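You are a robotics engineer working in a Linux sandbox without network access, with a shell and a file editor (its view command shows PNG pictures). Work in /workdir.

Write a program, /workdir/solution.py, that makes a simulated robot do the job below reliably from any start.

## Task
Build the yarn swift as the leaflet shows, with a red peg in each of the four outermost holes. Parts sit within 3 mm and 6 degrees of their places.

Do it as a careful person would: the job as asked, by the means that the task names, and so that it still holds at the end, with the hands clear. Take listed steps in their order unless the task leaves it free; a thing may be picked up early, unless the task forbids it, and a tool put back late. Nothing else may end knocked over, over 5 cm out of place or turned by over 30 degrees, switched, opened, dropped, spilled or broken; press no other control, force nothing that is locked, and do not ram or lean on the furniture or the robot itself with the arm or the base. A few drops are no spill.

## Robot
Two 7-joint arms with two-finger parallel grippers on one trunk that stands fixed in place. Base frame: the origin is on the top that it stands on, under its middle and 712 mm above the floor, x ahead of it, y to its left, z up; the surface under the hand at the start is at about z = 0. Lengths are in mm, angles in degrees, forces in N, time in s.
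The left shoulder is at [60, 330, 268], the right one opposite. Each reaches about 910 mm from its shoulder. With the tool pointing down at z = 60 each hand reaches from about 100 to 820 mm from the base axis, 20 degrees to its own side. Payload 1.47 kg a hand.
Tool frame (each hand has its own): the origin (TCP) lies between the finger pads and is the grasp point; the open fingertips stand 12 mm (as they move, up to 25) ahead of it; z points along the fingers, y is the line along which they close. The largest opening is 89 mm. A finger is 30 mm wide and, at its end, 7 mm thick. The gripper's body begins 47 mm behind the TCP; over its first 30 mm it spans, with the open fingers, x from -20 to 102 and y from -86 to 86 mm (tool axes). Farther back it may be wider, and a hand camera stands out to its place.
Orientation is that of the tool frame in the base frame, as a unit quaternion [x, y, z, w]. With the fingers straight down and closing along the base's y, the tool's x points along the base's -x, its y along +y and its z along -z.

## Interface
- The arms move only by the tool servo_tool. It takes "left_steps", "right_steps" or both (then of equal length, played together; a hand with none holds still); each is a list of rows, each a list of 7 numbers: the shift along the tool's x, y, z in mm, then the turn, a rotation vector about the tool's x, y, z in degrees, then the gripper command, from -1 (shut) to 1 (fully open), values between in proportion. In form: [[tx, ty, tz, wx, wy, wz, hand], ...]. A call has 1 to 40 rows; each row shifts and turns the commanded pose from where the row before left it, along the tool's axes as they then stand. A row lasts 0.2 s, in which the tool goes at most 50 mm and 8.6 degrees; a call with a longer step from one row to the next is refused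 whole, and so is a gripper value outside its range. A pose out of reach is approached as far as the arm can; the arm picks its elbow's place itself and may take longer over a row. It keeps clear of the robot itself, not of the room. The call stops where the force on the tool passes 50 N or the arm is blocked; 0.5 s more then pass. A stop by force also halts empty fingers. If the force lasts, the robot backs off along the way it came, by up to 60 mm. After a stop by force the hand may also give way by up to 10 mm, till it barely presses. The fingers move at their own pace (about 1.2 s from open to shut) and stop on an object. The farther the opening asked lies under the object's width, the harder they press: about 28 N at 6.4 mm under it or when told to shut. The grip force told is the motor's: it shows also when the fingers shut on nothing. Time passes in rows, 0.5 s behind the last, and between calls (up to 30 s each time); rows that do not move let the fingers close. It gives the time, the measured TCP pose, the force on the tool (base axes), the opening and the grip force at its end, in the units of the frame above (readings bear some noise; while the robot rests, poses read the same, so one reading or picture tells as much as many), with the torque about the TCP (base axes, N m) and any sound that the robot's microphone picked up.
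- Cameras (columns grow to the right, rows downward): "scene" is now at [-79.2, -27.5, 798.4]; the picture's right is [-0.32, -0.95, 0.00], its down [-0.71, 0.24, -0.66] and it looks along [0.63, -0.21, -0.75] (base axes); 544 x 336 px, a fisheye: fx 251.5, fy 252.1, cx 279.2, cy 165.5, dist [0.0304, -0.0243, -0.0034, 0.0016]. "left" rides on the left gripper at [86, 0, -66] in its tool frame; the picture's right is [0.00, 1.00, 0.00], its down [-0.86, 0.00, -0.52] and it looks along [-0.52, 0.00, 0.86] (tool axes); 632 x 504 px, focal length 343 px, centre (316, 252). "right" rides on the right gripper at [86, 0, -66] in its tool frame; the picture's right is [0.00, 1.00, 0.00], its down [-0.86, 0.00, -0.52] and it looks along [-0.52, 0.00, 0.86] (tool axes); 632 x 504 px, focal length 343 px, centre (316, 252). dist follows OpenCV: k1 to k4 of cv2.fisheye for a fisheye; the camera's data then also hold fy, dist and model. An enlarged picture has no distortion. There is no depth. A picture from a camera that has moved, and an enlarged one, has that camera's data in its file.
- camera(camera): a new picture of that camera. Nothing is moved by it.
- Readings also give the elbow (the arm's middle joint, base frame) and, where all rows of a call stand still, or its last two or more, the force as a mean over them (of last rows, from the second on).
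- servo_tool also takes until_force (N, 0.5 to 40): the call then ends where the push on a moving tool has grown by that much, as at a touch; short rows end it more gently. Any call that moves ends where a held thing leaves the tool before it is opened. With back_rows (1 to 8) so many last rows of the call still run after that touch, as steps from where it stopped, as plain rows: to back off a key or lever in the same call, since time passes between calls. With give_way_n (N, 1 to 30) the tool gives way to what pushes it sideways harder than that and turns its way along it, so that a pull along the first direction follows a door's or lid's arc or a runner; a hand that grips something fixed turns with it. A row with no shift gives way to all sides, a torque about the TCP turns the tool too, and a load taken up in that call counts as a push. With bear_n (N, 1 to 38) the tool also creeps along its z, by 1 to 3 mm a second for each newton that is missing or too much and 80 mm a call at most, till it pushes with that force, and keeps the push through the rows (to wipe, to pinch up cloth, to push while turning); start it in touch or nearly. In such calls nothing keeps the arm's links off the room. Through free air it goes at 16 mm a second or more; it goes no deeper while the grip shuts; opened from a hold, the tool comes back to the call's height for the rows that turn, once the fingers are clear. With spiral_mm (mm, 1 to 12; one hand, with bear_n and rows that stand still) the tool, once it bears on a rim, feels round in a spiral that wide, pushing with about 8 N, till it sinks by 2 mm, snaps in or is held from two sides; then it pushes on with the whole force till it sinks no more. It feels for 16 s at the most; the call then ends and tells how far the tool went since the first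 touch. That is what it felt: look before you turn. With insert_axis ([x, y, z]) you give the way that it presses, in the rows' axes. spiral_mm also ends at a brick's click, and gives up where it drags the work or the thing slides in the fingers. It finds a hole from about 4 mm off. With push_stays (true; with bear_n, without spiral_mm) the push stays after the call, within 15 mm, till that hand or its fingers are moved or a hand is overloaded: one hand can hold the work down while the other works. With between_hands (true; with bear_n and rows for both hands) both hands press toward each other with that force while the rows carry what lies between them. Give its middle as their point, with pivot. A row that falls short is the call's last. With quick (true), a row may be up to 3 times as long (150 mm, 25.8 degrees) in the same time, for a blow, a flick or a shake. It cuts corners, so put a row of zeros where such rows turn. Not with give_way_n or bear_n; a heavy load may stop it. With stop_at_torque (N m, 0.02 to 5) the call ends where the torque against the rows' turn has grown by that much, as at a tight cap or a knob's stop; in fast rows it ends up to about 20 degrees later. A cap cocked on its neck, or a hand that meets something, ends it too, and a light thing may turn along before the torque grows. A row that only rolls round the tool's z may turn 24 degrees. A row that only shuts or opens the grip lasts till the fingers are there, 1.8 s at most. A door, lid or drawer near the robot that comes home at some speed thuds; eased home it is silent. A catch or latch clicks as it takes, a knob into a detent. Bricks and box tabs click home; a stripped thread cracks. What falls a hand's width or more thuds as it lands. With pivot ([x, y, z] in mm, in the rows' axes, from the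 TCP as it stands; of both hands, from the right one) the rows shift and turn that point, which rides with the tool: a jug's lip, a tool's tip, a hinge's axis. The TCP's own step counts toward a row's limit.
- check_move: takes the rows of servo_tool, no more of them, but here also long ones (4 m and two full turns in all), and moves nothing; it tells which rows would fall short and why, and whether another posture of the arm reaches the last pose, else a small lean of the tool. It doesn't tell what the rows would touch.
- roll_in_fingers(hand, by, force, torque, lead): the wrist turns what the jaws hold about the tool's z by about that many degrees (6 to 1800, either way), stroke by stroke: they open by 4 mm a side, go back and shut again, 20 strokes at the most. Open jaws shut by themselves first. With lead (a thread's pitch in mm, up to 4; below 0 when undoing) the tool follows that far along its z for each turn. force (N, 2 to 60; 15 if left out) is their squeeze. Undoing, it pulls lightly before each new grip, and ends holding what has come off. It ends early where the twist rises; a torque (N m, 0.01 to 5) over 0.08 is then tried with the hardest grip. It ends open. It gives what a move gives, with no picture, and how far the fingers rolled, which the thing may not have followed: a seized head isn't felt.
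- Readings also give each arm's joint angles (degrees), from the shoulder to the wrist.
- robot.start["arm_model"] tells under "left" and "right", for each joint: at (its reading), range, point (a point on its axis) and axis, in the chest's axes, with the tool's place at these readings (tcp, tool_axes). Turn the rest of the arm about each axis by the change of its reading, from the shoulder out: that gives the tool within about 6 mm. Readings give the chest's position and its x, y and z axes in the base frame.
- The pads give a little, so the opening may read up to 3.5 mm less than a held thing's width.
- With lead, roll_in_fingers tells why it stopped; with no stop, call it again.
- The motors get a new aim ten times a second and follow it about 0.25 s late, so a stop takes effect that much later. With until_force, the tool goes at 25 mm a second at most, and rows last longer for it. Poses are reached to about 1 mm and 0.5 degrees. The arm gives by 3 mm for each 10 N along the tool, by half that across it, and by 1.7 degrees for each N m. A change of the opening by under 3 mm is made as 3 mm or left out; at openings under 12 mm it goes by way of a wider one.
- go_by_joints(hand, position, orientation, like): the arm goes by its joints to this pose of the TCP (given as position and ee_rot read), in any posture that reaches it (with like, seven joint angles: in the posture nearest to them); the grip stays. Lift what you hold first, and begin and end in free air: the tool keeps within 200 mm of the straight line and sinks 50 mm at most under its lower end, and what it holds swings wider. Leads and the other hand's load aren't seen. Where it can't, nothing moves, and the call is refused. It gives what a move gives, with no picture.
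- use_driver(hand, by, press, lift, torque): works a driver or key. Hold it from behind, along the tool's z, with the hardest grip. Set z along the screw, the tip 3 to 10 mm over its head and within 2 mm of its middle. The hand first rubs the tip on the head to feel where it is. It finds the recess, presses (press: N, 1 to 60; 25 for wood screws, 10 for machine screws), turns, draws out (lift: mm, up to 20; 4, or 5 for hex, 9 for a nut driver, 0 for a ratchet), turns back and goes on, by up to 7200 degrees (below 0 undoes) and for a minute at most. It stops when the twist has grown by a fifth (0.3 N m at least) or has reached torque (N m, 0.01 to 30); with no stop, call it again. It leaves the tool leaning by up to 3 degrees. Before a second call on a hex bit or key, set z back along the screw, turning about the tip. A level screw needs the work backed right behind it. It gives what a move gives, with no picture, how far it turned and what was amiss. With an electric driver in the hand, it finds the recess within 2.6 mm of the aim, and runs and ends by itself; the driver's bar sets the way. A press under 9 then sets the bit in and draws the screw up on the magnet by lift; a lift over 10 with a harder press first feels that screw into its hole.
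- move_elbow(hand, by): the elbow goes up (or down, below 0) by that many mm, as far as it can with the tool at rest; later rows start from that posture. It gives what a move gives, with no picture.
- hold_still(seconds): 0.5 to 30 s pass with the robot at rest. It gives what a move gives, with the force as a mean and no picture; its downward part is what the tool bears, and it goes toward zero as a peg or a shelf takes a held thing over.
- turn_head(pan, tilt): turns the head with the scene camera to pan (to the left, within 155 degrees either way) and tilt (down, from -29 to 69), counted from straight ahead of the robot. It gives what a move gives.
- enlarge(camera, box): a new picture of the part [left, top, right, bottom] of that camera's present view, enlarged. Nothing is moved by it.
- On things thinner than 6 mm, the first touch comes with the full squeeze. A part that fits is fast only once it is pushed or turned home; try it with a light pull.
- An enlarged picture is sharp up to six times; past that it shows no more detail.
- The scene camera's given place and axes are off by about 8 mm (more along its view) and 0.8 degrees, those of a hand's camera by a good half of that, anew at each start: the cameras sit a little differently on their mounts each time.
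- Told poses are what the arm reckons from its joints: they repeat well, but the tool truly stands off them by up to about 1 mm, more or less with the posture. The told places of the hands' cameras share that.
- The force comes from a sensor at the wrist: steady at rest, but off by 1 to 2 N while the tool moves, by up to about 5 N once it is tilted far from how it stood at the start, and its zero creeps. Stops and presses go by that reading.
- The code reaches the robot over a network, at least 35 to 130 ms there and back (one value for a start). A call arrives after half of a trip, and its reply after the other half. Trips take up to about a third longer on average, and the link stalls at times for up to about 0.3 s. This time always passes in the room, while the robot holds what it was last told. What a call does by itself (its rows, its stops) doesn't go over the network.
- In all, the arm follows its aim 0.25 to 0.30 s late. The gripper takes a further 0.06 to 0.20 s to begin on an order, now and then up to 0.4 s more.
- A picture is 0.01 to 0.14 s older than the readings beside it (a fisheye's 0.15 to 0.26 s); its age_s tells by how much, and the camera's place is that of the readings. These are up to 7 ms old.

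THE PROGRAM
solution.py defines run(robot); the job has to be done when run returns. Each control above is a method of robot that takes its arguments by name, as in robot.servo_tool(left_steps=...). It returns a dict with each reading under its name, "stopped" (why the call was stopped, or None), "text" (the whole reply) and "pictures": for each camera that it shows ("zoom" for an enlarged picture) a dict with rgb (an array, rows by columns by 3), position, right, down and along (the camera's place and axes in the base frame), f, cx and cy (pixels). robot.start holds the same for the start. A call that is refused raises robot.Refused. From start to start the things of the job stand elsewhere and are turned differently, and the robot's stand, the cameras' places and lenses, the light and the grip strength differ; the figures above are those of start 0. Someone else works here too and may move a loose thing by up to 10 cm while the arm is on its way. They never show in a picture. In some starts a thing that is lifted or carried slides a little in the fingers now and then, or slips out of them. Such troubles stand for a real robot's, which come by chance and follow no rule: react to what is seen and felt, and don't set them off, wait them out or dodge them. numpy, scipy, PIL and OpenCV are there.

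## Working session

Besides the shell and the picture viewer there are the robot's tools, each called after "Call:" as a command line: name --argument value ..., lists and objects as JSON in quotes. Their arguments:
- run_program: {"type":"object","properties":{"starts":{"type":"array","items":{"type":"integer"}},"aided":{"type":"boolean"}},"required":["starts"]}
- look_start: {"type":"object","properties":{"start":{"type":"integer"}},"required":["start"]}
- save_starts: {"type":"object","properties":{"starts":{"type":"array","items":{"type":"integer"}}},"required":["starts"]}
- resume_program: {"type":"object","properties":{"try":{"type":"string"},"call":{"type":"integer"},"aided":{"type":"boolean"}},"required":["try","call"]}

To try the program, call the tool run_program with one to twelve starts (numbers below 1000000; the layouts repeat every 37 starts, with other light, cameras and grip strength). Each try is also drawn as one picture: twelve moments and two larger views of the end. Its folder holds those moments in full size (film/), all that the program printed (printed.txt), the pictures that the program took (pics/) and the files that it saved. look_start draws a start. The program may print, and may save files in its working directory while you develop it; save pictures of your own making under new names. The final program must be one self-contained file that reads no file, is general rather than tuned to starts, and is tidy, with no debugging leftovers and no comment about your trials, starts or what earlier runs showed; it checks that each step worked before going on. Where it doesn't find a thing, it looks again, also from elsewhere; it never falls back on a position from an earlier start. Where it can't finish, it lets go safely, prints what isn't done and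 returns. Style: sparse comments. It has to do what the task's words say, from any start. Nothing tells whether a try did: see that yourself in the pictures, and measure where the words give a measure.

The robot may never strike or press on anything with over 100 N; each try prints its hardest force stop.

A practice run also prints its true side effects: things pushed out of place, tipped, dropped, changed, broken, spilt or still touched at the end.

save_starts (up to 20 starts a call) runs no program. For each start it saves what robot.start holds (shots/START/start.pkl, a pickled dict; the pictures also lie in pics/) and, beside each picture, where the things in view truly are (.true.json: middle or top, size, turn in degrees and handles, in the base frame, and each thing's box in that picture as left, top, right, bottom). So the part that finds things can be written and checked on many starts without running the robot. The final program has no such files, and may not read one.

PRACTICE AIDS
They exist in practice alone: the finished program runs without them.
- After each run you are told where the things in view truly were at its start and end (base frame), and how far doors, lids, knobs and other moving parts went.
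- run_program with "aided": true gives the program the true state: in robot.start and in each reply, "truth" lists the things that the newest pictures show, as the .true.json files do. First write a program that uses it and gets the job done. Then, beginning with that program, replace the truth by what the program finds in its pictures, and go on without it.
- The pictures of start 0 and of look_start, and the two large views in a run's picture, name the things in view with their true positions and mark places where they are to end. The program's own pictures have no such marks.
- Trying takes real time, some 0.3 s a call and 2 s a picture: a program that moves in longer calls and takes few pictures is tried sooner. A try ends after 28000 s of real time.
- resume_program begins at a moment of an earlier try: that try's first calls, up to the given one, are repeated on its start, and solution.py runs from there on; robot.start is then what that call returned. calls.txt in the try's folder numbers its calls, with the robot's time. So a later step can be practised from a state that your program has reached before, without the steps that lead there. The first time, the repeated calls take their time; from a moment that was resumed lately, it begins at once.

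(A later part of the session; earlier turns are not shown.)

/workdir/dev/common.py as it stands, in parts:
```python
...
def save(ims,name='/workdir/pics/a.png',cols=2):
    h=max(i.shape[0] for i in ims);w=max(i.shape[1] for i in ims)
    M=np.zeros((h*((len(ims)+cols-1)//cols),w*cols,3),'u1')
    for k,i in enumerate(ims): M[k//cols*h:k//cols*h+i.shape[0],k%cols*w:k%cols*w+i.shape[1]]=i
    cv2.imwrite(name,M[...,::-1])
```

```bash
cd /workdir && cat dev/mini.py dev/common.py dev/cal1.py dev/col.py; cat solution.py; cat mont.py tab.py
```

```text
import numpy as np, pickle
from scipy.spatial.transform import Rotation as Rot
LOG=open('log.txt','w')
def log(*a):
    print(*a,file=LOG,flush=True)
def down(yaw, pitch=0.0, roll=0.0):
    "tool x (camera side) points along yaw"
    return Rot.from_euler('z',yaw,degrees=True).as_matrix()@np.diag([1.,-1,-1])@Rot.from_euler('y',pitch,degrees=True).as_matrix()@Rot.from_euler('x',roll,degrees=True).as_matrix()
class Bot:
    def __init__(s,robot):
        s.r=robot; s.last=robot.start; s.g={'left':1.,'right':1.}
    def pose(s,h):
        return np.array(s.last[h+'_position']),Rot.from_quat(s.last[h+'_ee_rot']).as_matrix()
    def rows(s,h,p,R,step=40,turn=7):
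        p0,R0=s.pose(h)
        if R is None: R=R0
        w=Rot.from_matrix(R0.T@R).as_rotvec(degrees=True); d=np.array(p)-p0
        n=int(max(1,np.ceil(np.linalg.norm(d)/step),np.ceil(np.linalg.norm(w)/turn)))
        out=[]
        for i in range(n):
            Ri=R0@Rot.from_rotvec(w*i/n,degrees=True).as_matrix()
            out.append([float(v) for v in (*(Ri.T@d/n),*(w/n),s.g[h])])
        return out
    def show(s,h,tag=''):
        r=s.last
        log(tag,r['t'],h,r[h+'_position'],r[h+'_ee_rot'],'F',r[h+'_contact_force'],'T',r[h+'_torque'],'open',r[h+'_opening'],r[h+'_gripper_force'],r[h+'_joint angles'],r['stopped'],{k:v for k,v in r.items() if not k.startswith(('left_','right_','chest','head')) and k not in('t','text','truth','pictures','stopped')})
    def move(s,h,p,R=None,step=40,**kw):
        rows=s.rows(h,p,R,step)
        for i in range(0,len(rows),40):
            s.last=s.r.servo_tool(**{h+'_steps':rows[i:i+40]},**kw)
        s.show(h,'move %s'%np.round(p,1))
        return s.last
    def grip(s,h,mm):
        s.g[h]=float(np.clip(mm/89*2-1,-1,1))
        s.last=s.r.servo_tool(**{h+'_steps':[[0,0,0,0,0,0,s.g[h]]]})
        s.show(h,'grip %s'%mm)
    def go(s,h,p,R,**kw):
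        try:
            s.last=s.r.go_by_joints(hand=h,position=[float(v) for v in p],orientation=[float(v) for v in Rot.from_matrix(R).as_quat()],**kw)
            s.show(h,'go'); return True
        except s.r.Refused as e:
            log('refused',p,e); return False
    def pic(s,h):
        return s.r.camera(camera=h)['pictures'][h]
    def zoom(s,cam,p,X,half):
        u,v = proj(p,X)
        u=np.clip(u,half*1.25,632-half*1.25); v=np.clip(v,half,504-half)
        return s.r.enlarge(camera=cam, box=[int(u-half),int(v-half),int(u+half),int(v+half)])['pictures']['zoom']
def proj(p, X):
    d = np.array(X,float)-p['position']
    return np.array([p['cx']+p['f']*d@p['right']/(d@p['along']), p['cy']+p['f']*d@p['down']/(d@p['along'])])
BASE={'left':np.array([60.,330]),'right':np.array([60.,-330])}
def wrap(a): return (a+180)%360-180
def polar(h,p,R):
    d=p[:2]-BASE[h]; az=np.degrees(np.arctan2(d[1],d[0]))
    return np.array([az,np.hypot(*d),p[2],wrap(np.degrees(np.arctan2(R[1,0],R[0,0]))-az)])
def unpolar(h,q):
    a=np.radians(q[0]); return np.array([*(BASE[h]+q[1]*np.array([np.cos(a),np.sin(a)])),q[2]]),down(q[0]+q[3])
def arc(b,h,q1):
    p,R=b.pose(h); q0=polar(h,p,R); q1=np.array(q1,float); d=q1-q0
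    n=int(np.ceil(max(1,abs(d[0]+d[3])/7.5,np.linalg.norm([np.radians(d[0])*max(q0[1],q1[1]),d[1],d[2]])/40)))
    rows=[]
    for i in range(1,n+1):
        p1,R1=unpolar(h,q0+d*i/n)
        rows.append([float(v) for v in (*(R.T@(p1-p)),*Rot.from_matrix(R.T@R1).as_rotvec(degrees=True),b.g[h])]); p,R=p1,R1
    rows+=[[0,0,0,0,0,0,b.g[h]]]*2
    for i in range(0,len(rows),40):
        b.last=b.r.servo_tool(**{h+'_steps':rows[i:i+40]})
    b.show(h,'arc %s'%np.round(p,1))
def at(h,x,y,z,psi):
    q=polar(h,np.array([x,y,z],float),np.eye(3)); q[3]=psi; return q
import glob,pickle,sys,time,os
src=''.join(open(f).read() for f in sorted(glob.glob('/workdir/src/[a-y]_*.py')))
open('/tmp/all.py','w').write(src)
exec(compile(src,'/tmp/all.py','exec'))
np.set_printoptions(precision=2,suppress=True,linewidth=170)
def overlay(view,items,scale=2,crop=None):
    im=cv2.resize(view.rgb,None,fx=scale,fy=scale,interpolation=cv2.INTER_CUBIC)
    for it in items:
        shape,pose=it[:2]; others=it[2] if len(it)>2 else ()
        _,px,_=view.outline(shape,pose,others)
        for u in px:
            cv2.circle(im,tuple(int(round(v*16)) for v in ((u+.5)*scale-.5)),14,(255,0,255),-1,cv2.LINE_AA,4)
    if crop is not None: im=im[int(crop[1]*scale):int(crop[3]*scale),int(crop[0]*scale):int(crop[2]*scale)]
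    return im
def save(ims,name='/workdir/pics/a.png',cols=2):
    h=max(i.shape[0] for i in ims);w=max(i.shape[1] for i in ims)
    M=np.zeros((h*((len(ims)+cols-1)//cols),w*cols,3),'u1')
    for k,i in enumerate(ims): M[k//cols*h:k//cols*h+i.shape[0],k%cols*w:k%cols*w+i.shape[1]]=i
    cv2.imwrite(name,M[...,::-1])
exec(open('/workdir/dev/common.py').read())
acc=[]
for s in (1,2,3,5,10,12,14,16,19,22,26,30):
    D=pickle.load(open(f'runs/008_start{s}/data.pkl','rb'))
    yb=min(t['centre'][1] for t in D[-2]['truth'] if t['name']=='swift peg')+315
    lens=np.zeros(10); V=[View(d['pic'],lens,89) for d in D if d['tag'] in('survey','cal')]
    B0=shift(265,yb,0)
    def layout(x):
        lens[:]=x[:10]; B=B0@twist(x[10:16])
        return [(v,sh,B@T,()) for v in V for sh,T in [(MAT_EDGE,np.eye(4)),(BOTTOM_FOOT,JIG)]+[(PEG,p) for p in PEG_STANDS]]
    t=time.time()
    x=adjust(layout,[5,5,5,1,1,1,2,2,3,3, 3,3,0,0,0,1],(10,6,4,3,2,2))
    B=B0@twist(x[10:16])
    print(s,x,round(time.time()-t,1))
    gx,gy=np.meshgrid(np.arange(-145,145,.25),np.arange(-385,385,.25),indexing='ij')
    P=apply(B,np.stack([gx,gy,0*gx+6],-1))
    for v in V[4:]:
        im=cv2.remap(v.smooth,v.project(P).astype('f4'),None,cv2.INTER_CUBIC)
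        m=cv2.erode(((im[...,1]>im[...,0]*1.25)&(im[...,1]>im[...,2]*1.03)).astype('u1'),np.ones((21,21)))
        g=im.sum(2); g=(g-cv2.GaussianBlur(g,(0,0),5))*m
        acc.append((g.sum(1),m.sum(1),g.sum(0),m.sum(0)))
from scipy.signal import find_peaks
for k,o in ((0,-145),(2,-385)):
    p=sum(a[k] for a in acc)/(sum(a[k+1] for a in acc)+1)
    i=find_peaks(p,height=3,distance=30)[0]
    c=o+.25*(i+.5*(p[i-1]-p[i+1])/(p[i-1]-2*p[i]+p[i+1])); print(c,'\n',np.diff(c),'\n',p[i], np.polyfit(np.arange(len(c)),c,1))
exec(open('/workdir/dev/common.py').read())
NAMES={'swift cross foot':CROSS_FOOT,'swift collar':COLLAR,'plain swift arm':PLAIN_ARM,'teal swift arm':TEAL_ARM,'swift peg':PEG,'swift spindle':SPINDLE,'swift bottom foot':BOTTOM_FOOT}
S={}
for s in (1,2,3,5,10,12,14,16,19,22,26,30):
    D=pickle.load(open(f'runs/008_start{s}/data.pkl','rb'))
    yb=min(t['centre'][1] for t in D[-2]['truth'] if t['name']=='swift peg')+315
    lens=np.zeros(7); V=[View(d['pic'],lens,89) for d in D if d['tag'] in('survey','cal')]
    B0=shift(265,yb,0)
    def layout(x):
        lens[:]=x[:7]; B=B0@twist(x[7:])
        return [(v,sh,B@T,()) for v in V for sh,T in [(MAT_EDGE,np.eye(4)),(BOTTOM_FOOT,JIG)]+[(PEG,p) for p in PEG_STANDS]]
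    x=adjust(layout,[5,5,5,1,1,1,0, 3,3,0,0,0,1],(10,6,4,3,2,2))
    parts=[(NAMES[t['name']],shift(*t['centre'])@turn(z=t['yaw'])) for t in D[-2]['truth'] if t['name'] in NAMES and 'spindle' not in t['name']]+[(SPINDLE,B0@SPINDLE_STAND)]
    sol=[so.moved(T) for sh,T in parts for so in sh.solids]
    ms=[]
    for v in V:
        def samp(P,others):
            P=P[v.sees(P,others)]; u=np.round(v.project(P)).astype(int); return np.log(v.smooth[u[:,1],u[:,0]]+8)
        rng=np.random.default_rng(0)
        mat=samp(apply(B0,np.c_[rng.uniform(-135,135,500),rng.uniform(-375,375,500),np.full(500,6)]),sol); m=np.median(mat,0); ms.append([m[0]-m[1],m[2]-m[1],m[1]])
        S.setdefault('mat',[]).append(mat-m)
        P=np.c_[rng.uniform(-150,250,300),rng.uniform(400,600,300)*rng.choice([-1,1],300),np.zeros(300)]
        S.setdefault('table',[]).append(samp(apply(B0,P),sol)-m)
        for sh,T in parts:
            P=np.vstack([surface(Solid(so.pose,so.half,so.is_round),5) for so in sh.solids])
            if sh.is_round: P=P[P[:,2]>-18]
            e=v.pose[:3,3]; Pw=apply(T,P); Q=apply(inv(T),Pw+unit(Pw-e)*4)
            ok=np.min([so.distance(Q) for so in sh.solids],0)<-1.5
            S.setdefault(sh.colour,[]).append(samp(Pw[ok],sol)-m)
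    print(s,np.mean(ms,0),np.std(ms,0))
im=np.full((800,1600,3),255,'u1')
col=dict(mat=(0,150,0),table=(120,120,0),brown=(120,40,0),beech=(255,170,0),teal=(0,160,200),red=(255,0,0),cream=(200,0,200),steel=(0,0,0))
for k in col:
    a=np.vstack(S[k]); f=np.c_[a[:,0]-a[:,1],a[:,2]-a[:,1],a[:,1]]
    print(k,len(a),np.percentile(f,[10,50,90],axis=0).T.ravel())
    for p in f[np.random.permutation(len(f))[:1500]]:
        cv2.circle(im,(int(200+p[0]*330),int(300-p[1]*600)),1,col[k],-1)
        cv2.circle(im,(int(1000+p[0]*330),int(350-p[2]*250)),1,col[k],-1)
save([im],cols=1)
import numpy as np, pickle
from scipy.spatial.transform import Rotation as Rot
LOG=open('log.txt','w')
def log(*a):
    print(*a,file=LOG,flush=True)
def down(yaw, pitch=0.0, roll=0.0):
    "tool x (camera side) points along yaw"
    return Rot.from_euler('z',yaw,degrees=True).as_matrix()@np.diag([1.,-1,-1])@Rot.from_euler('y',pitch,degrees=True).as_matrix()@Rot.from_euler('x',roll,degrees=True).as_matrix()
class Bot:
    def __init__(s,robot):
        s.r=robot; s.last=robot.start; s.g={'left':1.,'right':1.}
    def pose(s,h):
        return np.array(s.last[h+'_position']),Rot.from_quat(s.last[h+'_ee_rot']).as_matrix()
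    def rows(s,h,p,R,step=40,turn=7):
        p0,R0=s.pose(h)
        if R is None: R=R0
        w=Rot.from_matrix(R0.T@R).as_rotvec(degrees=True); d=np.array(p)-p0
        n=int(max(1,np.ceil(np.linalg.norm(d)/step),np.ceil(np.linalg.norm(w)/turn)))
        out=[]
        for i in range(n):
            Ri=R0@Rot.from_rotvec(w*i/n,degrees=True).as_matrix()
            out.append([float(v) for v in (*(Ri.T@d/n),*(w/n),s.g[h])])
        return out
    def show(s,h,tag=''):
        r=s.last
        log(tag,r['t'],h,r[h+'_position'],r[h+'_ee_rot'],'F',r[h+'_contact_force'],'T',r[h+'_torque'],'open',r[h+'_opening'],r[h+'_gripper_force'],r[h+'_joint angles'],r['stopped'],{k:v for k,v in r.items() if not k.startswith(('left_','right_','chest','head')) and k not in('t','text','truth','pictures','stopped')})
    def move(s,h,p,R=None,step=40,**kw):
        rows=s.rows(h,p,R,step)
        for i in range(0,len(rows),40):
            s.last=s.r.servo_tool(**{h+'_steps':rows[i:i+40]},**kw)
        s.show(h,'move %s'%np.round(p,1))
        return s.last
    def grip(s,h,mm):
        s.g[h]=float(np.clip(mm/89*2-1,-1,1))
        s.last=s.r.servo_tool(**{h+'_steps':[[0,0,0,0,0,0,s.g[h]]]})
        s.show(h,'grip %s'%mm)
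    def go(s,h,p,R,**kw):
        try:
            s.last=s.r.go_by_joints(hand=h,position=[float(v) for v in p],orientation=[float(v) for v in Rot.from_matrix(R).as_quat()],**kw)
            s.show(h,'go'); return True
        except s.r.Refused as e:
            log('refused',p,e); return False
    def pic(s,h):
        return s.r.camera(camera=h)['pictures'][h]
    def zoom(s,cam,p,X,half):
        u,v = proj(p,X)
        u=np.clip(u,half*1.25,632-half*1.25); v=np.clip(v,half,504-half)
        return s.r.enlarge(camera=cam, box=[int(u-half),int(v-half),int(u+half),int(v+half)])['pictures']['zoom']
def proj(p, X):
    d = np.array(X,float)-p['position']
    return np.array([p['cx']+p['f']*d@p['right']/(d@p['along']), p['cy']+p['f']*d@p['down']/(d@p['along'])])
BASE={'left':np.array([60.,330]),'right':np.array([60.,-330])}
def wrap(a): return (a+180)%360-180
def polar(h,p,R):
    d=p[:2]-BASE[h]; az=np.degrees(np.arctan2(d[1],d[0]))
    return np.array([az,np.hypot(*d),p[2],wrap(np.degrees(np.arctan2(R[1,0],R[0,0]))-az)])
def unpolar(h,q):
    a=np.radians(q[0]); return np.array([*(BASE[h]+q[1]*np.array([np.cos(a),np.sin(a)])),q[2]]),down(q[0]+q[3])
def arc(b,h,q1):
    p,R=b.pose(h); q0=polar(h,p,R); q1=np.array(q1,float); d=q1-q0
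    n=int(np.ceil(max(1,abs(d[0]+d[3])/7.5,np.linalg.norm([np.radians(d[0])*max(q0[1],q1[1]),d[1],d[2]])/40)))
    rows=[]
    for i in range(1,n+1):
        p1,R1=unpolar(h,q0+d*i/n)
        rows.append([float(v) for v in (*(R.T@(p1-p)),*Rot.from_matrix(R.T@R1).as_rotvec(degrees=True),b.g[h])]); p,R=p1,R1
    rows+=[[0,0,0,0,0,0,b.g[h]]]*2
    for i in range(0,len(rows),40):
        b.last=b.r.servo_tool(**{h+'_steps':rows[i:i+40]})
    b.show(h,'arc %s'%np.round(p,1))
def at(h,x,y,z,psi):
    q=polar(h,np.array([x,y,z],float),np.eye(3)); q[3]=psi; return q
def run(robot):
    b=Bot(robot); D=[]
    def st(): return {k:v for k,v in b.last.items() if k not in('pictures','truth','text')}
    def snap(h,tag=''):
        r=robot.camera(camera=h)
        D.append(dict(cam=h,tag=tag,pic=r['pictures'][h],truth=r.get('truth'),state=st())); return r['pictures'][h]
    def zoom(h,p,X,half,tag):
        D.append(dict(cam=h,tag=tag,pic=b.zoom(h,p,X,half),state=st()))
    yb=-250
    h='left'
    b.move(h,[400,-25,300])
    arc(b,h,[0,280,300,0])
    for dy,z,psi in ((200,330,30),(0,300,30),(200,170,0),(200,150,130),(200,150,-100)):
        arc(b,h,at(h,300,yb+dy,z,psi)); p=snap(h,'cal')
    arc(b,h,[0,280,300,0])
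    h='right'
    for dy,z,psi in ((-200,330,0),(0,330,0),(200,150,-110),(150,170,0),(200,150,110),(-200,200,110)):
        arc(b,h,at(h,300,yb+dy,z,psi)); p=snap(h,'cal')
    def look(X,tag,psi,z,half,dx=0):
        q=at(h,X[0]+dx,X[1],z,psi); arc(b,h,q); p=snap(h,'cal'); zoom(h,p,X,half,tag)
    look([173,-750,24],'teal',0,100,70); look([128,-592,24],'teal',60,100,70)
    look([345,-565,53],'peg',0,130,90,100)
    arc(b,h,at(h,300,-480,150,0))
    look([285,-250,18],'bottom',0,80,90); look([204,-283,20],'collar',0,100,60,40)
    look([152,-70,15],'plain',0,80,90,30)
    arc(b,h,at(h,300,-50,130,0));look([364,90,30],'cross',-60,120,60)
    look([255,50,50],'spindle',-60,115,90,90)
    b.grip(h,40); arc(b,h,at(h,255,50,150,-60)); b.move(h,[255,50,90]); b.grip(h,0); b.move(h,[255,50,160],step=15)
    arc(b,h,at(h,300,-100,160,-44)); p=snap(h,'held spindle'); zoom(h,p,[300,-100,120],90,'held spindle')
    arc(b,'left',at('left',300,200,250,110))
    b.move('left',[300,120,200],down(90,-45)); p=snap('left','x'); zoom('left',p,[300,-100,110],55,'side spindle')
    b.move('left',[300,250,230],down(90,-45))
    arc(b,h,at(h,255,50,150,-60));b.move(h,[255,50,92],step=5,until_force=5); b.grip(h,45); b.move(h,[255,50,160])
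    arc(b,h,at(h,345,-480,160,0)); b.move(h,[345,-480,90]); b.grip(h,0); b.move(h,[345,-480,190],step=15)
    arc(b,h,at(h,300,-100,160,-44)); p=snap(h,'held peg'); zoom(h,p,[300,-100,130],110,'held peg')
    b.move('left',[300,120,200],down(90,-45)); p=snap('left','x'); zoom('left',p,[300,-100,110],55,'side peg')
    for d in [(0.5,0,0)]*4+[(0,0,2)]*2+[(0,0.5,0)]*3+[(0,0,2),(0,0,-2),(0,0,2),(0,0,-2)]:
        b.last=robot.servo_tool(right_steps=[[*d,0,0,0,-1]]*(5 if d[2] else 1)); log(d,b.last['right_position'],b.last['right_contact_force'])
    pickle.dump(D,open('data.pkl','wb'))
import sys
from PIL import Image, ImageDraw
def mont(files,out,cols=3,rot=0,scale=1.0):
    ims=[Image.open(f).convert('RGB') for f in files]
    if rot: ims=[i.rotate(rot) for i in ims]
    ims=[i.resize((int(i.width*scale),int(i.height*scale)),Image.LANCZOS) for i in ims]
    w=max(i.width for i in ims);h=max(i.height for i in ims)
    M=Image.new('RGB',(w*cols,h*((len(ims)+cols-1)//cols)))
    for k,i in enumerate(ims):
        ImageDraw.Draw(i).text((3,3),'/'.join(files[k].split('/')[-3:]),fill=(255,255,0))
        M.paste(i,((k%cols)*w,(k//cols)*h))
    M.save(out)
if __name__=='__main__':
    mont(sys.argv[5:],sys.argv[1],int(sys.argv[2]),int(sys.argv[3]),float(sys.argv[4]))
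import json,pickle,sys
for s in range(37):
    try: d=pickle.load(open(f'shots/{s}/start.pkl','rb'))
    except: continue
    t=json.load(open(f'shots/{s}/pics/000_scene.true.json'))['things']
    print('==',s,'L',d['left_position'],'R',d['right_position'],d['head pan, tilt'],d['chest position'])
    print('   '+'; '.join(f"{x['name'].replace('swift ','')} {[int(v) for v in x['centre']]} {x['yaw']:.0f}/{x['tilt']}" for x in t if 'swift' in x['name']))
```

```bash
cd /workdir && python tab.py | cut -c1-420; ls start0/pics; python -c "
import json
t=json.load(open('shots/1/pics/000_scene.true.json'))
for x in t['things']: print({k:v for k,v in x.items()})
" | cut -c1-400
```

```text
== 0 L [462.4, -21.0, 292.4] R [68.3, -730.6, 250.6] [-18.8, 48.5] [-0.1, 0.0, 268.1]
   cross foot [365, -140, 18] -90/0; collar [223, -325, 17] -18/0; plain arm [150, -205, 15] -90/0; teal arm [150, -595, 15] -90/0; peg [255, -630, 53] -90/0; peg [255, -715, 53] -90/0; peg [345, -630, 53] -90/0; peg [345, -715, 53] -90/0; yarn leaflet [510, -400, 133] -90/0
== 1 L [462.0, -25.0, 278.4] R [68.7, -730.9, 354.0] [-24.5, 49.0] [-0.1, -0.0, 267.9]
   cross foot [364, 90, 18] -114/0; spindle [255, 50, 50] -90/0; collar [204, -283, 17] -179/0; plain arm [152, -70, 15] -105/0; teal arm [128, -592, 15] -74/0; peg [255, -480, 53] -90/0; peg [255, -565, 53] -90/0; peg [345, -480, 53] -90/0; peg [345, -565, 53] -90/0; yarn leaflet [510, -250, 133] -90/0
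== 2 L [388.3, -49.0, 308.0] R [68.2, -730.4, 308.9] [-45.4, 43.4] [0.1, 0.1, 268.0]
   cross foot [328, -50, 18] 87/0; spindle [255, -50, 50] -90/0; collar [357, -307, 17] 37/0; plain arm [150, -155, 15] -90/0; teal arm [171, -499, 15] 177/0; peg [255, -580, 53] -90/0; peg [255, -665, 53] -90/0; peg [345, -580, 53] -90/0; peg [345, -665, 53] -90/0; yarn leaflet [510, -350, 133] -90/0
== 3 L [390.3, -36.6, 314.1] R [68.5, -730.1, 289.3] [-42.4, 53.4] [0.3, -0.0, 268.0]
   cross foot [409, -17, 18] 111/6; spindle [255, -50, 50] -90/0; collar [325, -165, 17] -20/0; plain arm [150, -155, 15] -90/0; teal arm [130, -595, 15] 111/0; peg [255, -580, 53] -90/0; peg [255, -665, 53] -90/0; peg [345, -580, 53] -90/0; peg [345, -665, 53] -90/0
== 4 L [456.8, -74.0, 267.2] R [68.1, -730.4, 358.6] [-27.8, 58.0] [-0.1, 0.1, 268.0]
   cross foot [365, -90, 18] -90/0; collar [303, 4, 17] 150/0; plain arm [150, -155, 15] -90/0; teal arm [150, -545, 15] -90/0; peg [255, -580, 53] -90/0; peg [255, -665, 53] -90/0; peg [345, -580, 53] -90/0; peg [345, -665, 53] -90/0; yarn leaflet [510, -350, 133] -90/0
== 5 L [461.7, -13.8, 281.9] R [67.8, -730.5, 278.3] [-49.5, 63.3] [0.0, -0.1, 267.9]
   cross foot [351, -316, 18] -87/0; spindle [255, -50, 50] -90/0; collar [336, -27, 17] 8/0; plain arm [129, -62, 15] 83/0; teal arm [149, -589, 15] 73/0; peg [255, -580, 53] -90/0; peg [255, -665, 53] -90/0; peg [345, -580, 53] -90/0; peg [345, -665, 53] -90/0
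== 6 L [462.2, -18.8, 338.1] R [68.6, -730.2, 309.0] [-16.5, 68.8] [0.1, -0.2, 268.0]
   cross foot [365, -90, 18] -90/0; collar [261, -5, 17] 110/0; plain arm [161, -194, 15] 87/0; teal arm [162, -587, 15] 75/0; peg [255, -580, 53] -90/0; peg [255, -665, 53] -90/0; peg [345, -580, 53] -90/0; peg [345, -665, 53] -90/0
== 7 L [462.5, -21.1, 320.7] R [68.4, -730.6, 345.3] [-41.8, 68.8] [-0.1, 0.1, 268.1]
   cross foot [397, -55, 17] 5/3; spindle [255, -50, 50] -90/0; collar [351, -416, 17] -152/0; plain arm [154, -99, 15] 98/0; teal arm [126, -648, 15] -107/0; peg [255, -580, 53] -90/0; peg [255, -665, 53] -90/0; peg [345, -580, 53] -90/0; peg [345, -665, 53] -90/0
== 8 L [386.9, -61.4, 302.6] R [68.3, -730.6, 266.2] [-42.2, 68.8] [-0.0, -0.0, 268.1]
   cross foot [362, -12, 18] 96/0; spindle [255, 0, 50] -90/0; collar [208, -365, 17] -13/0; plain arm [150, -105, 15] -90/0; teal arm [131, -577, 15] -116/0; peg [255, -530, 53] -90/0; peg [255, -615, 53] -90/0; peg [345, -530, 53] -90/0; peg [345, -615, 53] -90/0; yarn leaflet [510, -300, 133] -90/0
== 9 L [461.4, -33.0, 346.7] R [68.3, -730.4, 342.7] [-43.3, 68.8] [-0.1, -0.0, 268.0]
   cross foot [377, -281, 18] -91/0; spindle [255, -50, 50] -90/0; collar [244, -180, 17] -84/0; plain arm [150, -155, 15] -90/0; teal arm [138, -644, 15] 73/0; peg [255, -580, 53] -90/0; peg [255, -665, 53] -90/0; peg [345, -580, 53] -90/0; peg [345, -665, 53] -90/0
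== 10 L [69.0, 730.4, 299.9] R [460.8, 42.0, 260.2] [54.1, 68.8] [0.0, -0.0, 268.0]
   cross foot [401, 547, 17] 0/3; spindle [255, 550, 50] -90/0; collar [267, 606, 17] 162/0; plain arm [115, 453, 15] 7/2; teal arm [219, -122, 15] -1/0; peg [255, 20, 53] -90/0; peg [255, -65, 53] -90/0; peg [345, 20, 53] -90/0; peg [345, -65, 53] -90/0
== 11 L [502.7, -13.8, 274.0] R [68.2, -730.5, 356.2] [-47.0, 60.7] [0.1, 0.1, 268.1]
   cross foot [387, 44, 18] -166/0; spindle [255, 50, 50] -90/0; collar [341, -76, 17] -164/0; plain arm [150, -55, 15] -90/0; teal arm [127, -571, 15] -71/0; peg [255, -480, 53] -90/0; peg [255, -565, 53] -90/0; peg [345, -480, 53] -90/0; peg [345, -565, 53] -90/0; yarn leaflet [510, -250, 133] -90/0
== 12 L [461.9, -27.0, 352.8] R [338.9, -526.5, 352.9] [-33.9, 68.8] [0.0, -0.1, 268.0]
   cross foot [365, 110, 18] -90/0; spindle [255, 150, 50] -90/0; collar [205, 167, 17] 67/0; plain arm [150, 45, 15] -90/0; teal arm [209, -173, 15] -91/0; peg [255, -380, 53] -90/0; peg [255, -465, 53] -90/0; peg [345, -380, 53] -90/0; peg [345, -465, 53] -90/0
== 13 L [462.4, -3.2, 327.3] R [67.9, -730.4, 251.1] [-30.5, 65.5] [-0.0, 0.1, 268.0]
   cross foot [320, -83, 18] 93/0; spindle [255, -50, 50] -90/0; collar [386, -19, 17] -132/0; plain arm [150, -155, 15] -90/0; teal arm [150, -545, 15] -90/0; peg [255, -580, 53] -90/0; peg [255, -665, 53] -90/0; peg [345, -580, 53] -90/0; peg [345, -665, 53] -90/0
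== 14 L [462.3, -22.4, 329.8] R [68.1, -730.7, 293.3] [-44.3, 68.8] [-0.1, -0.1, 267.9]
   cross foot [340, 3, 18] -101/0; spindle [255, 50, 50] -90/0; collar [117, -246, 15] -169/14; plain arm [148, 30, 15] -104/0; teal arm [173, -544, 15] 92/0; peg [255, -480, 53] -90/0; peg [255, -565, 53] -90/0; peg [345, -565, 53] -90/0
== 15 L [457.2, -69.3, 228.2] R [68.5, -730.5, 310.6] [-24.2, 65.1] [0.1, 0.1, 268.0]
   cross foot [352, 47, 18] 76/0; spindle [255, 50, 50] -90/0; collar [367, -150, 17] -52/0; plain arm [152, -13, 15] -102/0; teal arm [150, -445, 15] -90/0; peg [255, -480, 53] -90/0; peg [255, -565, 53] -90/0; peg [345, -480, 53] -90/0; peg [345, -565, 53] -90/0; yarn leaflet [510, -250, 133] -90/0
== 16 L [389.7, -35.6, 301.6] R [68.1, -730.0, 281.9] [-50.6, 53.0] [0.0, -0.0, 268.1]
   cross foot [363, -15, 18] -91/0; spindle [255, -50, 50] -90/0; collar [305, -134, 17] 75/0; plain arm [163, -112, 15] -89/0; teal arm [114, -642, 14] 99/6; peg [255, -580, 53] -90/0; peg [255, -665, 53] -90/0; peg [345, -580, 53] -90/0; peg [345, -665, 53] -90/0
== 17 L [388.3, -51.0, 279.6] R [383.8, -401.0, 337.7] [-8.3, 68.8] [0.2, 0.1, 268.1]
   cross foot [365, 10, 18] -90/0; collar [300, 22, 17] 100/0; plain arm [130, -16, 15] 103/0; teal arm [150, -445, 15] -90/0; peg [255, -480, 53] -90/0; peg [255, -565, 53] -90/0; peg [345, -480, 53] -90/0; peg [345, -565, 53] -90/0
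== 18 L [459.1, -59.2, 228.3] R [68.7, -730.6, 315.0] [-29.0, 68.8] [-0.0, -0.2, 267.9]
   cross foot [384, -6, 18] -176/0; spindle [255, 0, 50] -90/0; collar [293, -135, 17] -178/0; plain arm [166, -62, 15] 88/0; teal arm [204, -573, 15] 90/0; peg [255, -530, 53] -90/0; peg [255, -615, 53] -90/0; peg [345, -530, 53] -90/0; peg [345, -615, 53] -90/0; yarn leaflet [510, -300, 133] -90/0
== 19 L [462.4, -26.3, 260.5] R [68.3, -730.4, 310.0] [-31.1, 44.1] [0.2, -0.1, 267.9]
   cross foot [308, 40, 17] -18/6; spindle [255, -50, 50] -90/0; collar [218, -171, 17] -52/0; plain arm [150, -155, 15] -90/0; teal arm [159, -614, 15] -103/0; peg [255, -580, 53] -90/0; peg [255, -665, 53] -90/0; peg [345, -580, 53] -90/0; peg [345, -665, 53] -90/0; yarn leaflet [510, -350, 133] -90/0
== 20 L [461.2, -37.9, 228.6] R [68.3, -730.5, 319.4] [-40.8, 58.6] [-0.1, -0.0, 268.0]
   cross foot [347, -87, 18] 91/0; spindle [255, 0, 50] -90/0; collar [349, -284, 17] 47/0; plain arm [150, -105, 15] -90/0; teal arm [171, -554, 15] -77/0; peg [255, -530, 53] -90/0; peg [255, -615, 53] -90/0; peg [345, -615, 53] -90/0; yarn leaflet [510, -300, 133] -90/0
== 21 L [389.8, -36.7, 279.6] R [68.3, -730.3, 317.2] [-37.8, 68.8] [0.0, -0.1, 268.0]
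   cross foot [418, 156, 17] -156/3; spindle [255, 150, 50] -90/0; collar [269, 87, 17] -105/0; plain arm [158, -55, 15] -100/0; teal arm [163, -511, 15] 91/0; peg [255, -380, 53] -90/0; peg [255, -465, 53] -90/0; peg [345, -380, 53] -90/0; peg [345, -465, 53] -90/0; yarn leaflet [510, -150, 133] -90/0
== 22 L [455.2, -83.7, 254.6] R [67.9, -730.5, 316.0] [-30.6, 61.8] [0.1, 0.0, 267.8]
   cross foot [353, 107, 18] -178/0; spindle [255, 50, 50] -90/0; collar [186, -147, 17] -118/0; plain arm [77, -63, 12] -102/3; teal arm [162, -492, 15] -91/0; peg [255, -480, 53] -90/0; peg [255, -565, 53] -90/0; peg [345, -565, 53] -90/0; yarn leaflet [510, -250, 133] -90/0
== 23 L [462.5, -21.0, 286.6] R [68.2, -730.5, 272.5] [-17.7, 68.3] [-0.0, 0.1, 267.9]
   cross foot [369, -6, 18] 114/0; collar [293, -170, 17] -19/0; plain arm [150, -155, 15] -90/0; teal arm [141, -616, 15] -96/0; peg [255, -580, 53] -90/0; peg [255, -665, 53] -90/0; peg [345, -580, 53] -90/0; peg [345, -665, 53] -90/0
== 24 L [454.0, -89.7, 280.9] R [67.6, -730.1, 310.3] [-43.9, 61.9] [-0.0, -0.1, 268.0]
   cross foot [400, -14, 18] 136/0; spindle [255, -50, 50] -90/0; collar [369, -288, 17] 112/0; plain arm [148, -103, 15] 91/0; teal arm [150, -545, 15] -90/0; peg [255, -580, 53] -90/0; peg [255, -665, 53] -90/0; peg [345, -580, 53] -90/0; peg [345, -665, 53] -90/0; yarn leaflet [510, -350, 133] -90/0
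== 25 L [460.9, -45.7, 228.8] R [68.1, -730.4, 284.6] [-42.4, 68.8] [0.1, 0.1, 267.9]
   cross foot [367, -15, 18] -132/0; spindle [255, -50, 50] -90/0; collar [214, -315, 17] 43/0; plain arm [150, -155, 15] -90/0; teal arm [150, -545, 15] -90/0; peg [255, -580, 53] -90/0; peg [255, -665, 53] -90/0; peg [345, -580, 53] -90/0; peg [345, -665, 53] -90/0; yarn leaflet [510, -350, 133] -90/0
== 26 L [456.0, -78.3, 271.8] R [68.7, -730.6, 291.7] [-25.2, 68.8] [0.1, 0.0, 267.9]
   cross foot [301, 136, 17] 179/14; spindle [255, 50, 50] -90/0; collar [285, 2, 17] 122/0; plain arm [150, -55, 15] -90/0; teal arm [178, -528, 15] -80/0; peg [255, -480, 53] -90/0; peg [255, -565, 53] -90/0; peg [345, -565, 53] -90/0
== 27 L [384.8, -73.0, 344.1] R [68.9, -729.8, 263.1] [-9.7, 61.2] [-0.2, -0.1, 268.0]
   cross foot [377, 211, 17] -86/3; collar [246, 89, 17] 101/0; plain arm [150, 45, 15] -90/0; teal arm [171, -465, 15] -98/0; peg [255, -380, 53] -90/0; peg [255, -465, 53] -90/0; peg [345, -380, 53] -90/0; peg [345, -465, 53] -90/0
== 28 L [385.6, -69.0, 355.4] R [68.2, -730.2, 314.8] [-6.4, 48.1] [-0.1, -0.0, 268.0]
   cross foot [397, 70, 17] 9/3; spindle [255, 50, 50] -90/0; collar [323, -46, 17] 104/0; plain arm [150, -55, 15] -90/0; teal arm [202, -414, 15] -177/0; peg [255, -480, 53] -90/0; peg [255, -565, 53] -90/0; peg [345, -480, 53] -90/0; peg [345, -565, 53] -90/0
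== 29 L [458.9, -58.5, 228.2] R [68.2, -730.3, 257.4] [-32.5, 59.9] [-0.1, 0.0, 267.8]
   cross foot [383, 81, 18] -116/0; spindle [255, 50, 50] -90/0; collar [371, -169, 17] 33/0; plain arm [158, 9, 15] 75/0; teal arm [182, -571, 15] 91/0; peg [255, -480, 53] -90/0; peg [255, -565, 53] -90/0; peg [345, -480, 53] -90/0; peg [345, -565, 53] -90/0; yarn leaflet [510, -250, 133] -90/0
== 30 L [462.4, -2.6, 346.7] R [68.4, -730.2, 272.7] [-39.6, 59.7] [0.0, 0.0, 268.1]
   cross foot [416, 194, 17] -169/3; spindle [255, 150, 50] -90/0; collar [211, 242, 15] -115/12; plain arm [150, 45, 15] -90/0; teal arm [175, -461, 15] -102/0; peg [255, -380, 53] -90/0; peg [255, -465, 53] -90/0; peg [345, -380, 53] -90/0; peg [345, -465, 53] -90/0
== 31 L [463.0, -6.9, 321.4] R [68.9, -730.6, 309.1] [-10.0, 68.8] [-0.1, 0.1, 268.1]
   cross foot [385, -7, 18] 131/0; collar [355, -335, 17] 102/0; plain arm [150, -155, 15] -90/0; teal arm [150, -545, 15] -90/0; peg [255, -580, 53] -90/0; peg [255, -665, 53] -90/0; peg [345, -580, 53] -90/0; peg [345, -665, 53] -90/0
== 32 L [457.4, -70.5, 228.4] R [68.5, -730.1, 269.5] [-43.3, 68.8] [-0.0, -0.0, 268.2]
   cross foot [397, 3, 18] -123/0; spindle [255, -50, 50] -90/0; collar [346, -403, 17] 3/0; plain arm [150, -155, 15] -90/0; teal arm [153, -607, 15] 71/0; peg [255, -580, 53] -90/0; peg [255, -665, 53] -90/0; peg [345, -580, 53] -90/0; peg [345, -665, 53] -90/0; yarn leaflet [510, -350, 133] -90/0
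== 33 L [527.8, -15.1, 271.5] R [67.5, -730.7, 331.9] [-34.9, 41.8] [0.1, -0.1, 268.0]
   cross foot [337, -48, 18] -79/0; spindle [255, -50, 50] -90/0; collar [224, -179, 17] 41/0; plain arm [150, -155, 15] -90/0; teal arm [150, -545, 15] -90/0; peg [255, -580, 53] -90/0; peg [255, -665, 53] -90/0; peg [345, -580, 53] -90/0; peg [345, -665, 53] -90/0
== 34 L [463.1, -4.8, 266.8] R [67.7, -730.8, 311.0] [-19.6, 68.8] [0.0, 0.2, 268.0]
   cross foot [370, 6, 18] 42/0; collar [355, -265, 17] 74/0; plain arm [150, -155, 15] -90/0; teal arm [150, -545, 15] -90/0; peg [255, -580, 53] -90/0; peg [255, -665, 53] -90/0; peg [345, -580, 53] -90/0; peg [345, -665, 53] -90/0
== 35 L [494.0, -13.9, 282.9] R [68.2, -730.4, 338.3] [-44.1, 58.8] [0.0, -0.0, 268.0]
   cross foot [334, -32, 18] -95/0; spindle [255, -50, 50] -90/0; collar [370, -286, 17] -57/0; plain arm [169, -94, 15] -102/0; teal arm [149, -569, 15] -86/0; peg [255, -580, 53] -90/0; peg [255, -665, 53] -90/0; peg [345, -580, 53] -90/0; peg [345, -665, 53] -90/0
== 36 L [386.6, -59.8, 338.7] R [68.7, -730.6, 358.4] [-56.6, 48.6] [0.1, -0.1, 267.9]
   cross foot [376, -15, 18] -117/0; spindle [255, -50, 50] -90/0; collar [227, -452, 17] -176/0; plain arm [168, -102, 15] 102/0; teal arm [150, -545, 15] -90/0; peg [255, -580, 53] -90/0; peg [255, -665, 53] -90/0; peg [345, -580, 53] -90/0; peg [345, -665, 53] -90/0; yarn leaflet [510, -350, 133] -90/0
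000_left.json
000_left.png
000_right.json
000_right.png
000_scene.json
000_scene.png
{'name': 'swift cross foot', 'centre': [364.0, 90.0, 18.0], 'size': [220.0, 40.0, 24.0], 'yaw': -114.0, 'tilt': 0, 'foot_top_z': [6.0, 30.0], 'box': [159, 230, 222, 247]}
{'name': 'swift spindle', 'centre': [255.0, 50.0, 50.0], 'size': [12.0, 12.0, 88.0], 'yaw': -90.0, 'tilt': 0, 'foot_top_z': [6.0, 94.0], 'box': [202, 253, 212, 263]}
{'name': 'swift collar', 'centre': [204.0, -283.0, 17.0], 'size': [40.0, 40.0, 22.0], 'yaw': -179.0, 'tilt': 0, 'foot_top_z': [6.0, 28.0], 'box': [302, 232, 314, 246]}
{'name': 'plain swift arm', 'centre': [152.0, -70.0, 15.0], 'size': [360.0, 32.0, 18.0], 'yaw': -105.0, 'tilt': 0, 'foot_top_z': [6.0, 24.0], 'box': [197, 261, 312, 292]}
{'name': 'teal swift arm', 'centre': [128.0, -592.0, 15.0], 'size': [360.0, 32.0, 18.0], 'yaw': -74.0, 'tilt': 0, 'foot_top_z': [6.0, 24.0], 'box': [385, 196, 410, 232]}
{'name': 'swift peg', 'centre': [255.0, -480.0, 53.0], 'size': [22.0, 22.0, 92.0], 'yaw': -90.0, 'tilt': 0, 'foot_top_z': [7.0, 99.0]}
{'name': 'swift peg', 'centre': [255.0, -565.0, 53.0], 'size': [22.0, 22.0, 92.0], 'yaw': -90.0, 'tilt': 0, 'foot_top_z': [7.0, 99.0]}
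{'name': 'swift peg', 'centre': [345.0, -480.0, 53.0], 'size': [22.0, 22.0, 92.0], 'yaw': -90.0, 'tilt': 0, 'foot_top_z': [7.0, 99.0]}
{'name': 'swift peg', 'centre': [345.0, -565.0, 53.0], 'size': [22.0, 22.0, 92.0], 'yaw': -90.0, 'tilt': 0, 'foot_top_z': [7.0, 99.0]}
{'name': 'jute pouch', 'centre': [635.0, 7.0, 310.0], 'size': [98.0, 72.0, 182.0], 'yaw': -90.0, 'tilt': 2, 'foot_top_z': [218.0, 402.0], 'box': [159, 122, 173, 149]}
{'name': 'twine roll', 'centre': [623.0, -233.0, 246.0], 'size': [60.0, 57.0, 76.0], 'yaw': -90.0, 'tilt': 0, 'foot_top_z': [208.0, 284.0], 'box': [236, 109, 254, 125]}
{'name': 'twine roll', 'centre': [623.0, -233.0, 322.0], 'size': [60.0, 57.0, 76.0], 'yaw': -90.0, 'tilt': 0, 'foot_top_z': [284.0, 360.0], 'box': [234, 88, 252, 112]}
{'name': 'yarn swift leaflet', 'centre': [510.0, -250.0, 133.0], 'size': [420.0, 193.0, 265.0], 'yaw': -90.0, 'tilt': 0, 'foot_top_z': [0.0, 265.0], 'box': [200, 106, 321, 218]}
{'name': 'big clear tub', 'centre': [623.0, -297.0, 296.0], 'size': [204.0, 85.0, 183.0], 'yaw': -90.0, 'tilt': 0, 'foot_top_z': [204.0, 387.0], 'box': [226, 78, 291, 126]}
{'name': 'twine roll', 'centre': [623.0, -297.0, 246.0], 'size': [60.0, 57.0, 76.0], 'yaw': -90.0, 'tilt': 0, 'foot_top_z': [208.0, 284.0], 'box': [252, 104, 269, 121]}
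{'name': 'twine roll', 'centre': [623.0, -297.0, 322.0], 'size': [60.0, 57.0, 76.0], 'yaw': -90.0, 'tilt': 0, 'foot_top_z': [284.0, 360.0], 'box': [251, 83, 269, 108]}
```

View /workdir/start0/pics/000_scene.png

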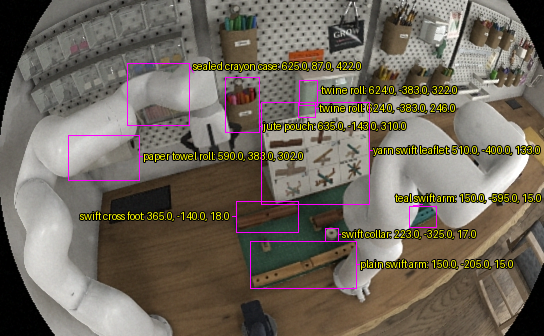

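```bash
cd /workdir && cat > dev/show.py <<'EOF'
exec(open('/workdir/dev/common.py').read())
D=pickle.load(open(sys.argv[1],'rb'))
print([(i,d['tag']) for i,d in enumerate(D)])
idx=[int(a) for a in sys.argv[2:]]
save([np.asarray(D[i]['pic']['rgb'],'u1') for i in idx],cols=3)
EOF
python dev/show.py runs/008_start22/data.pkl 0 1 2 3 4 6; ls pics runs/004_start0/pics | head -40
```

```text
[(0, 'scene'), (1, 'survey'), (2, 'survey'), (3, 'survey'), (4, 'survey'), (5, 'cal'), (6, 'cal'), (7, 'cal'), (8, 'cal'), (9, 'zoom')]
pics:
a.png
b.png

runs/004_start0/pics:
000_left.json
000_left.png
000_right.json
000_right.png
000_scene.json
000_scene.png
002_scene.json
002_scene.png
003_zoom.json
003_zoom.png
004_zoom.json
004_zoom.png
005_zoom.json
005_zoom.png
006_zoom.json
006_zoom.png
007_zoom.json
007_zoom.png
009_right.json
009_right.png
011_left.json
011_left.png
```

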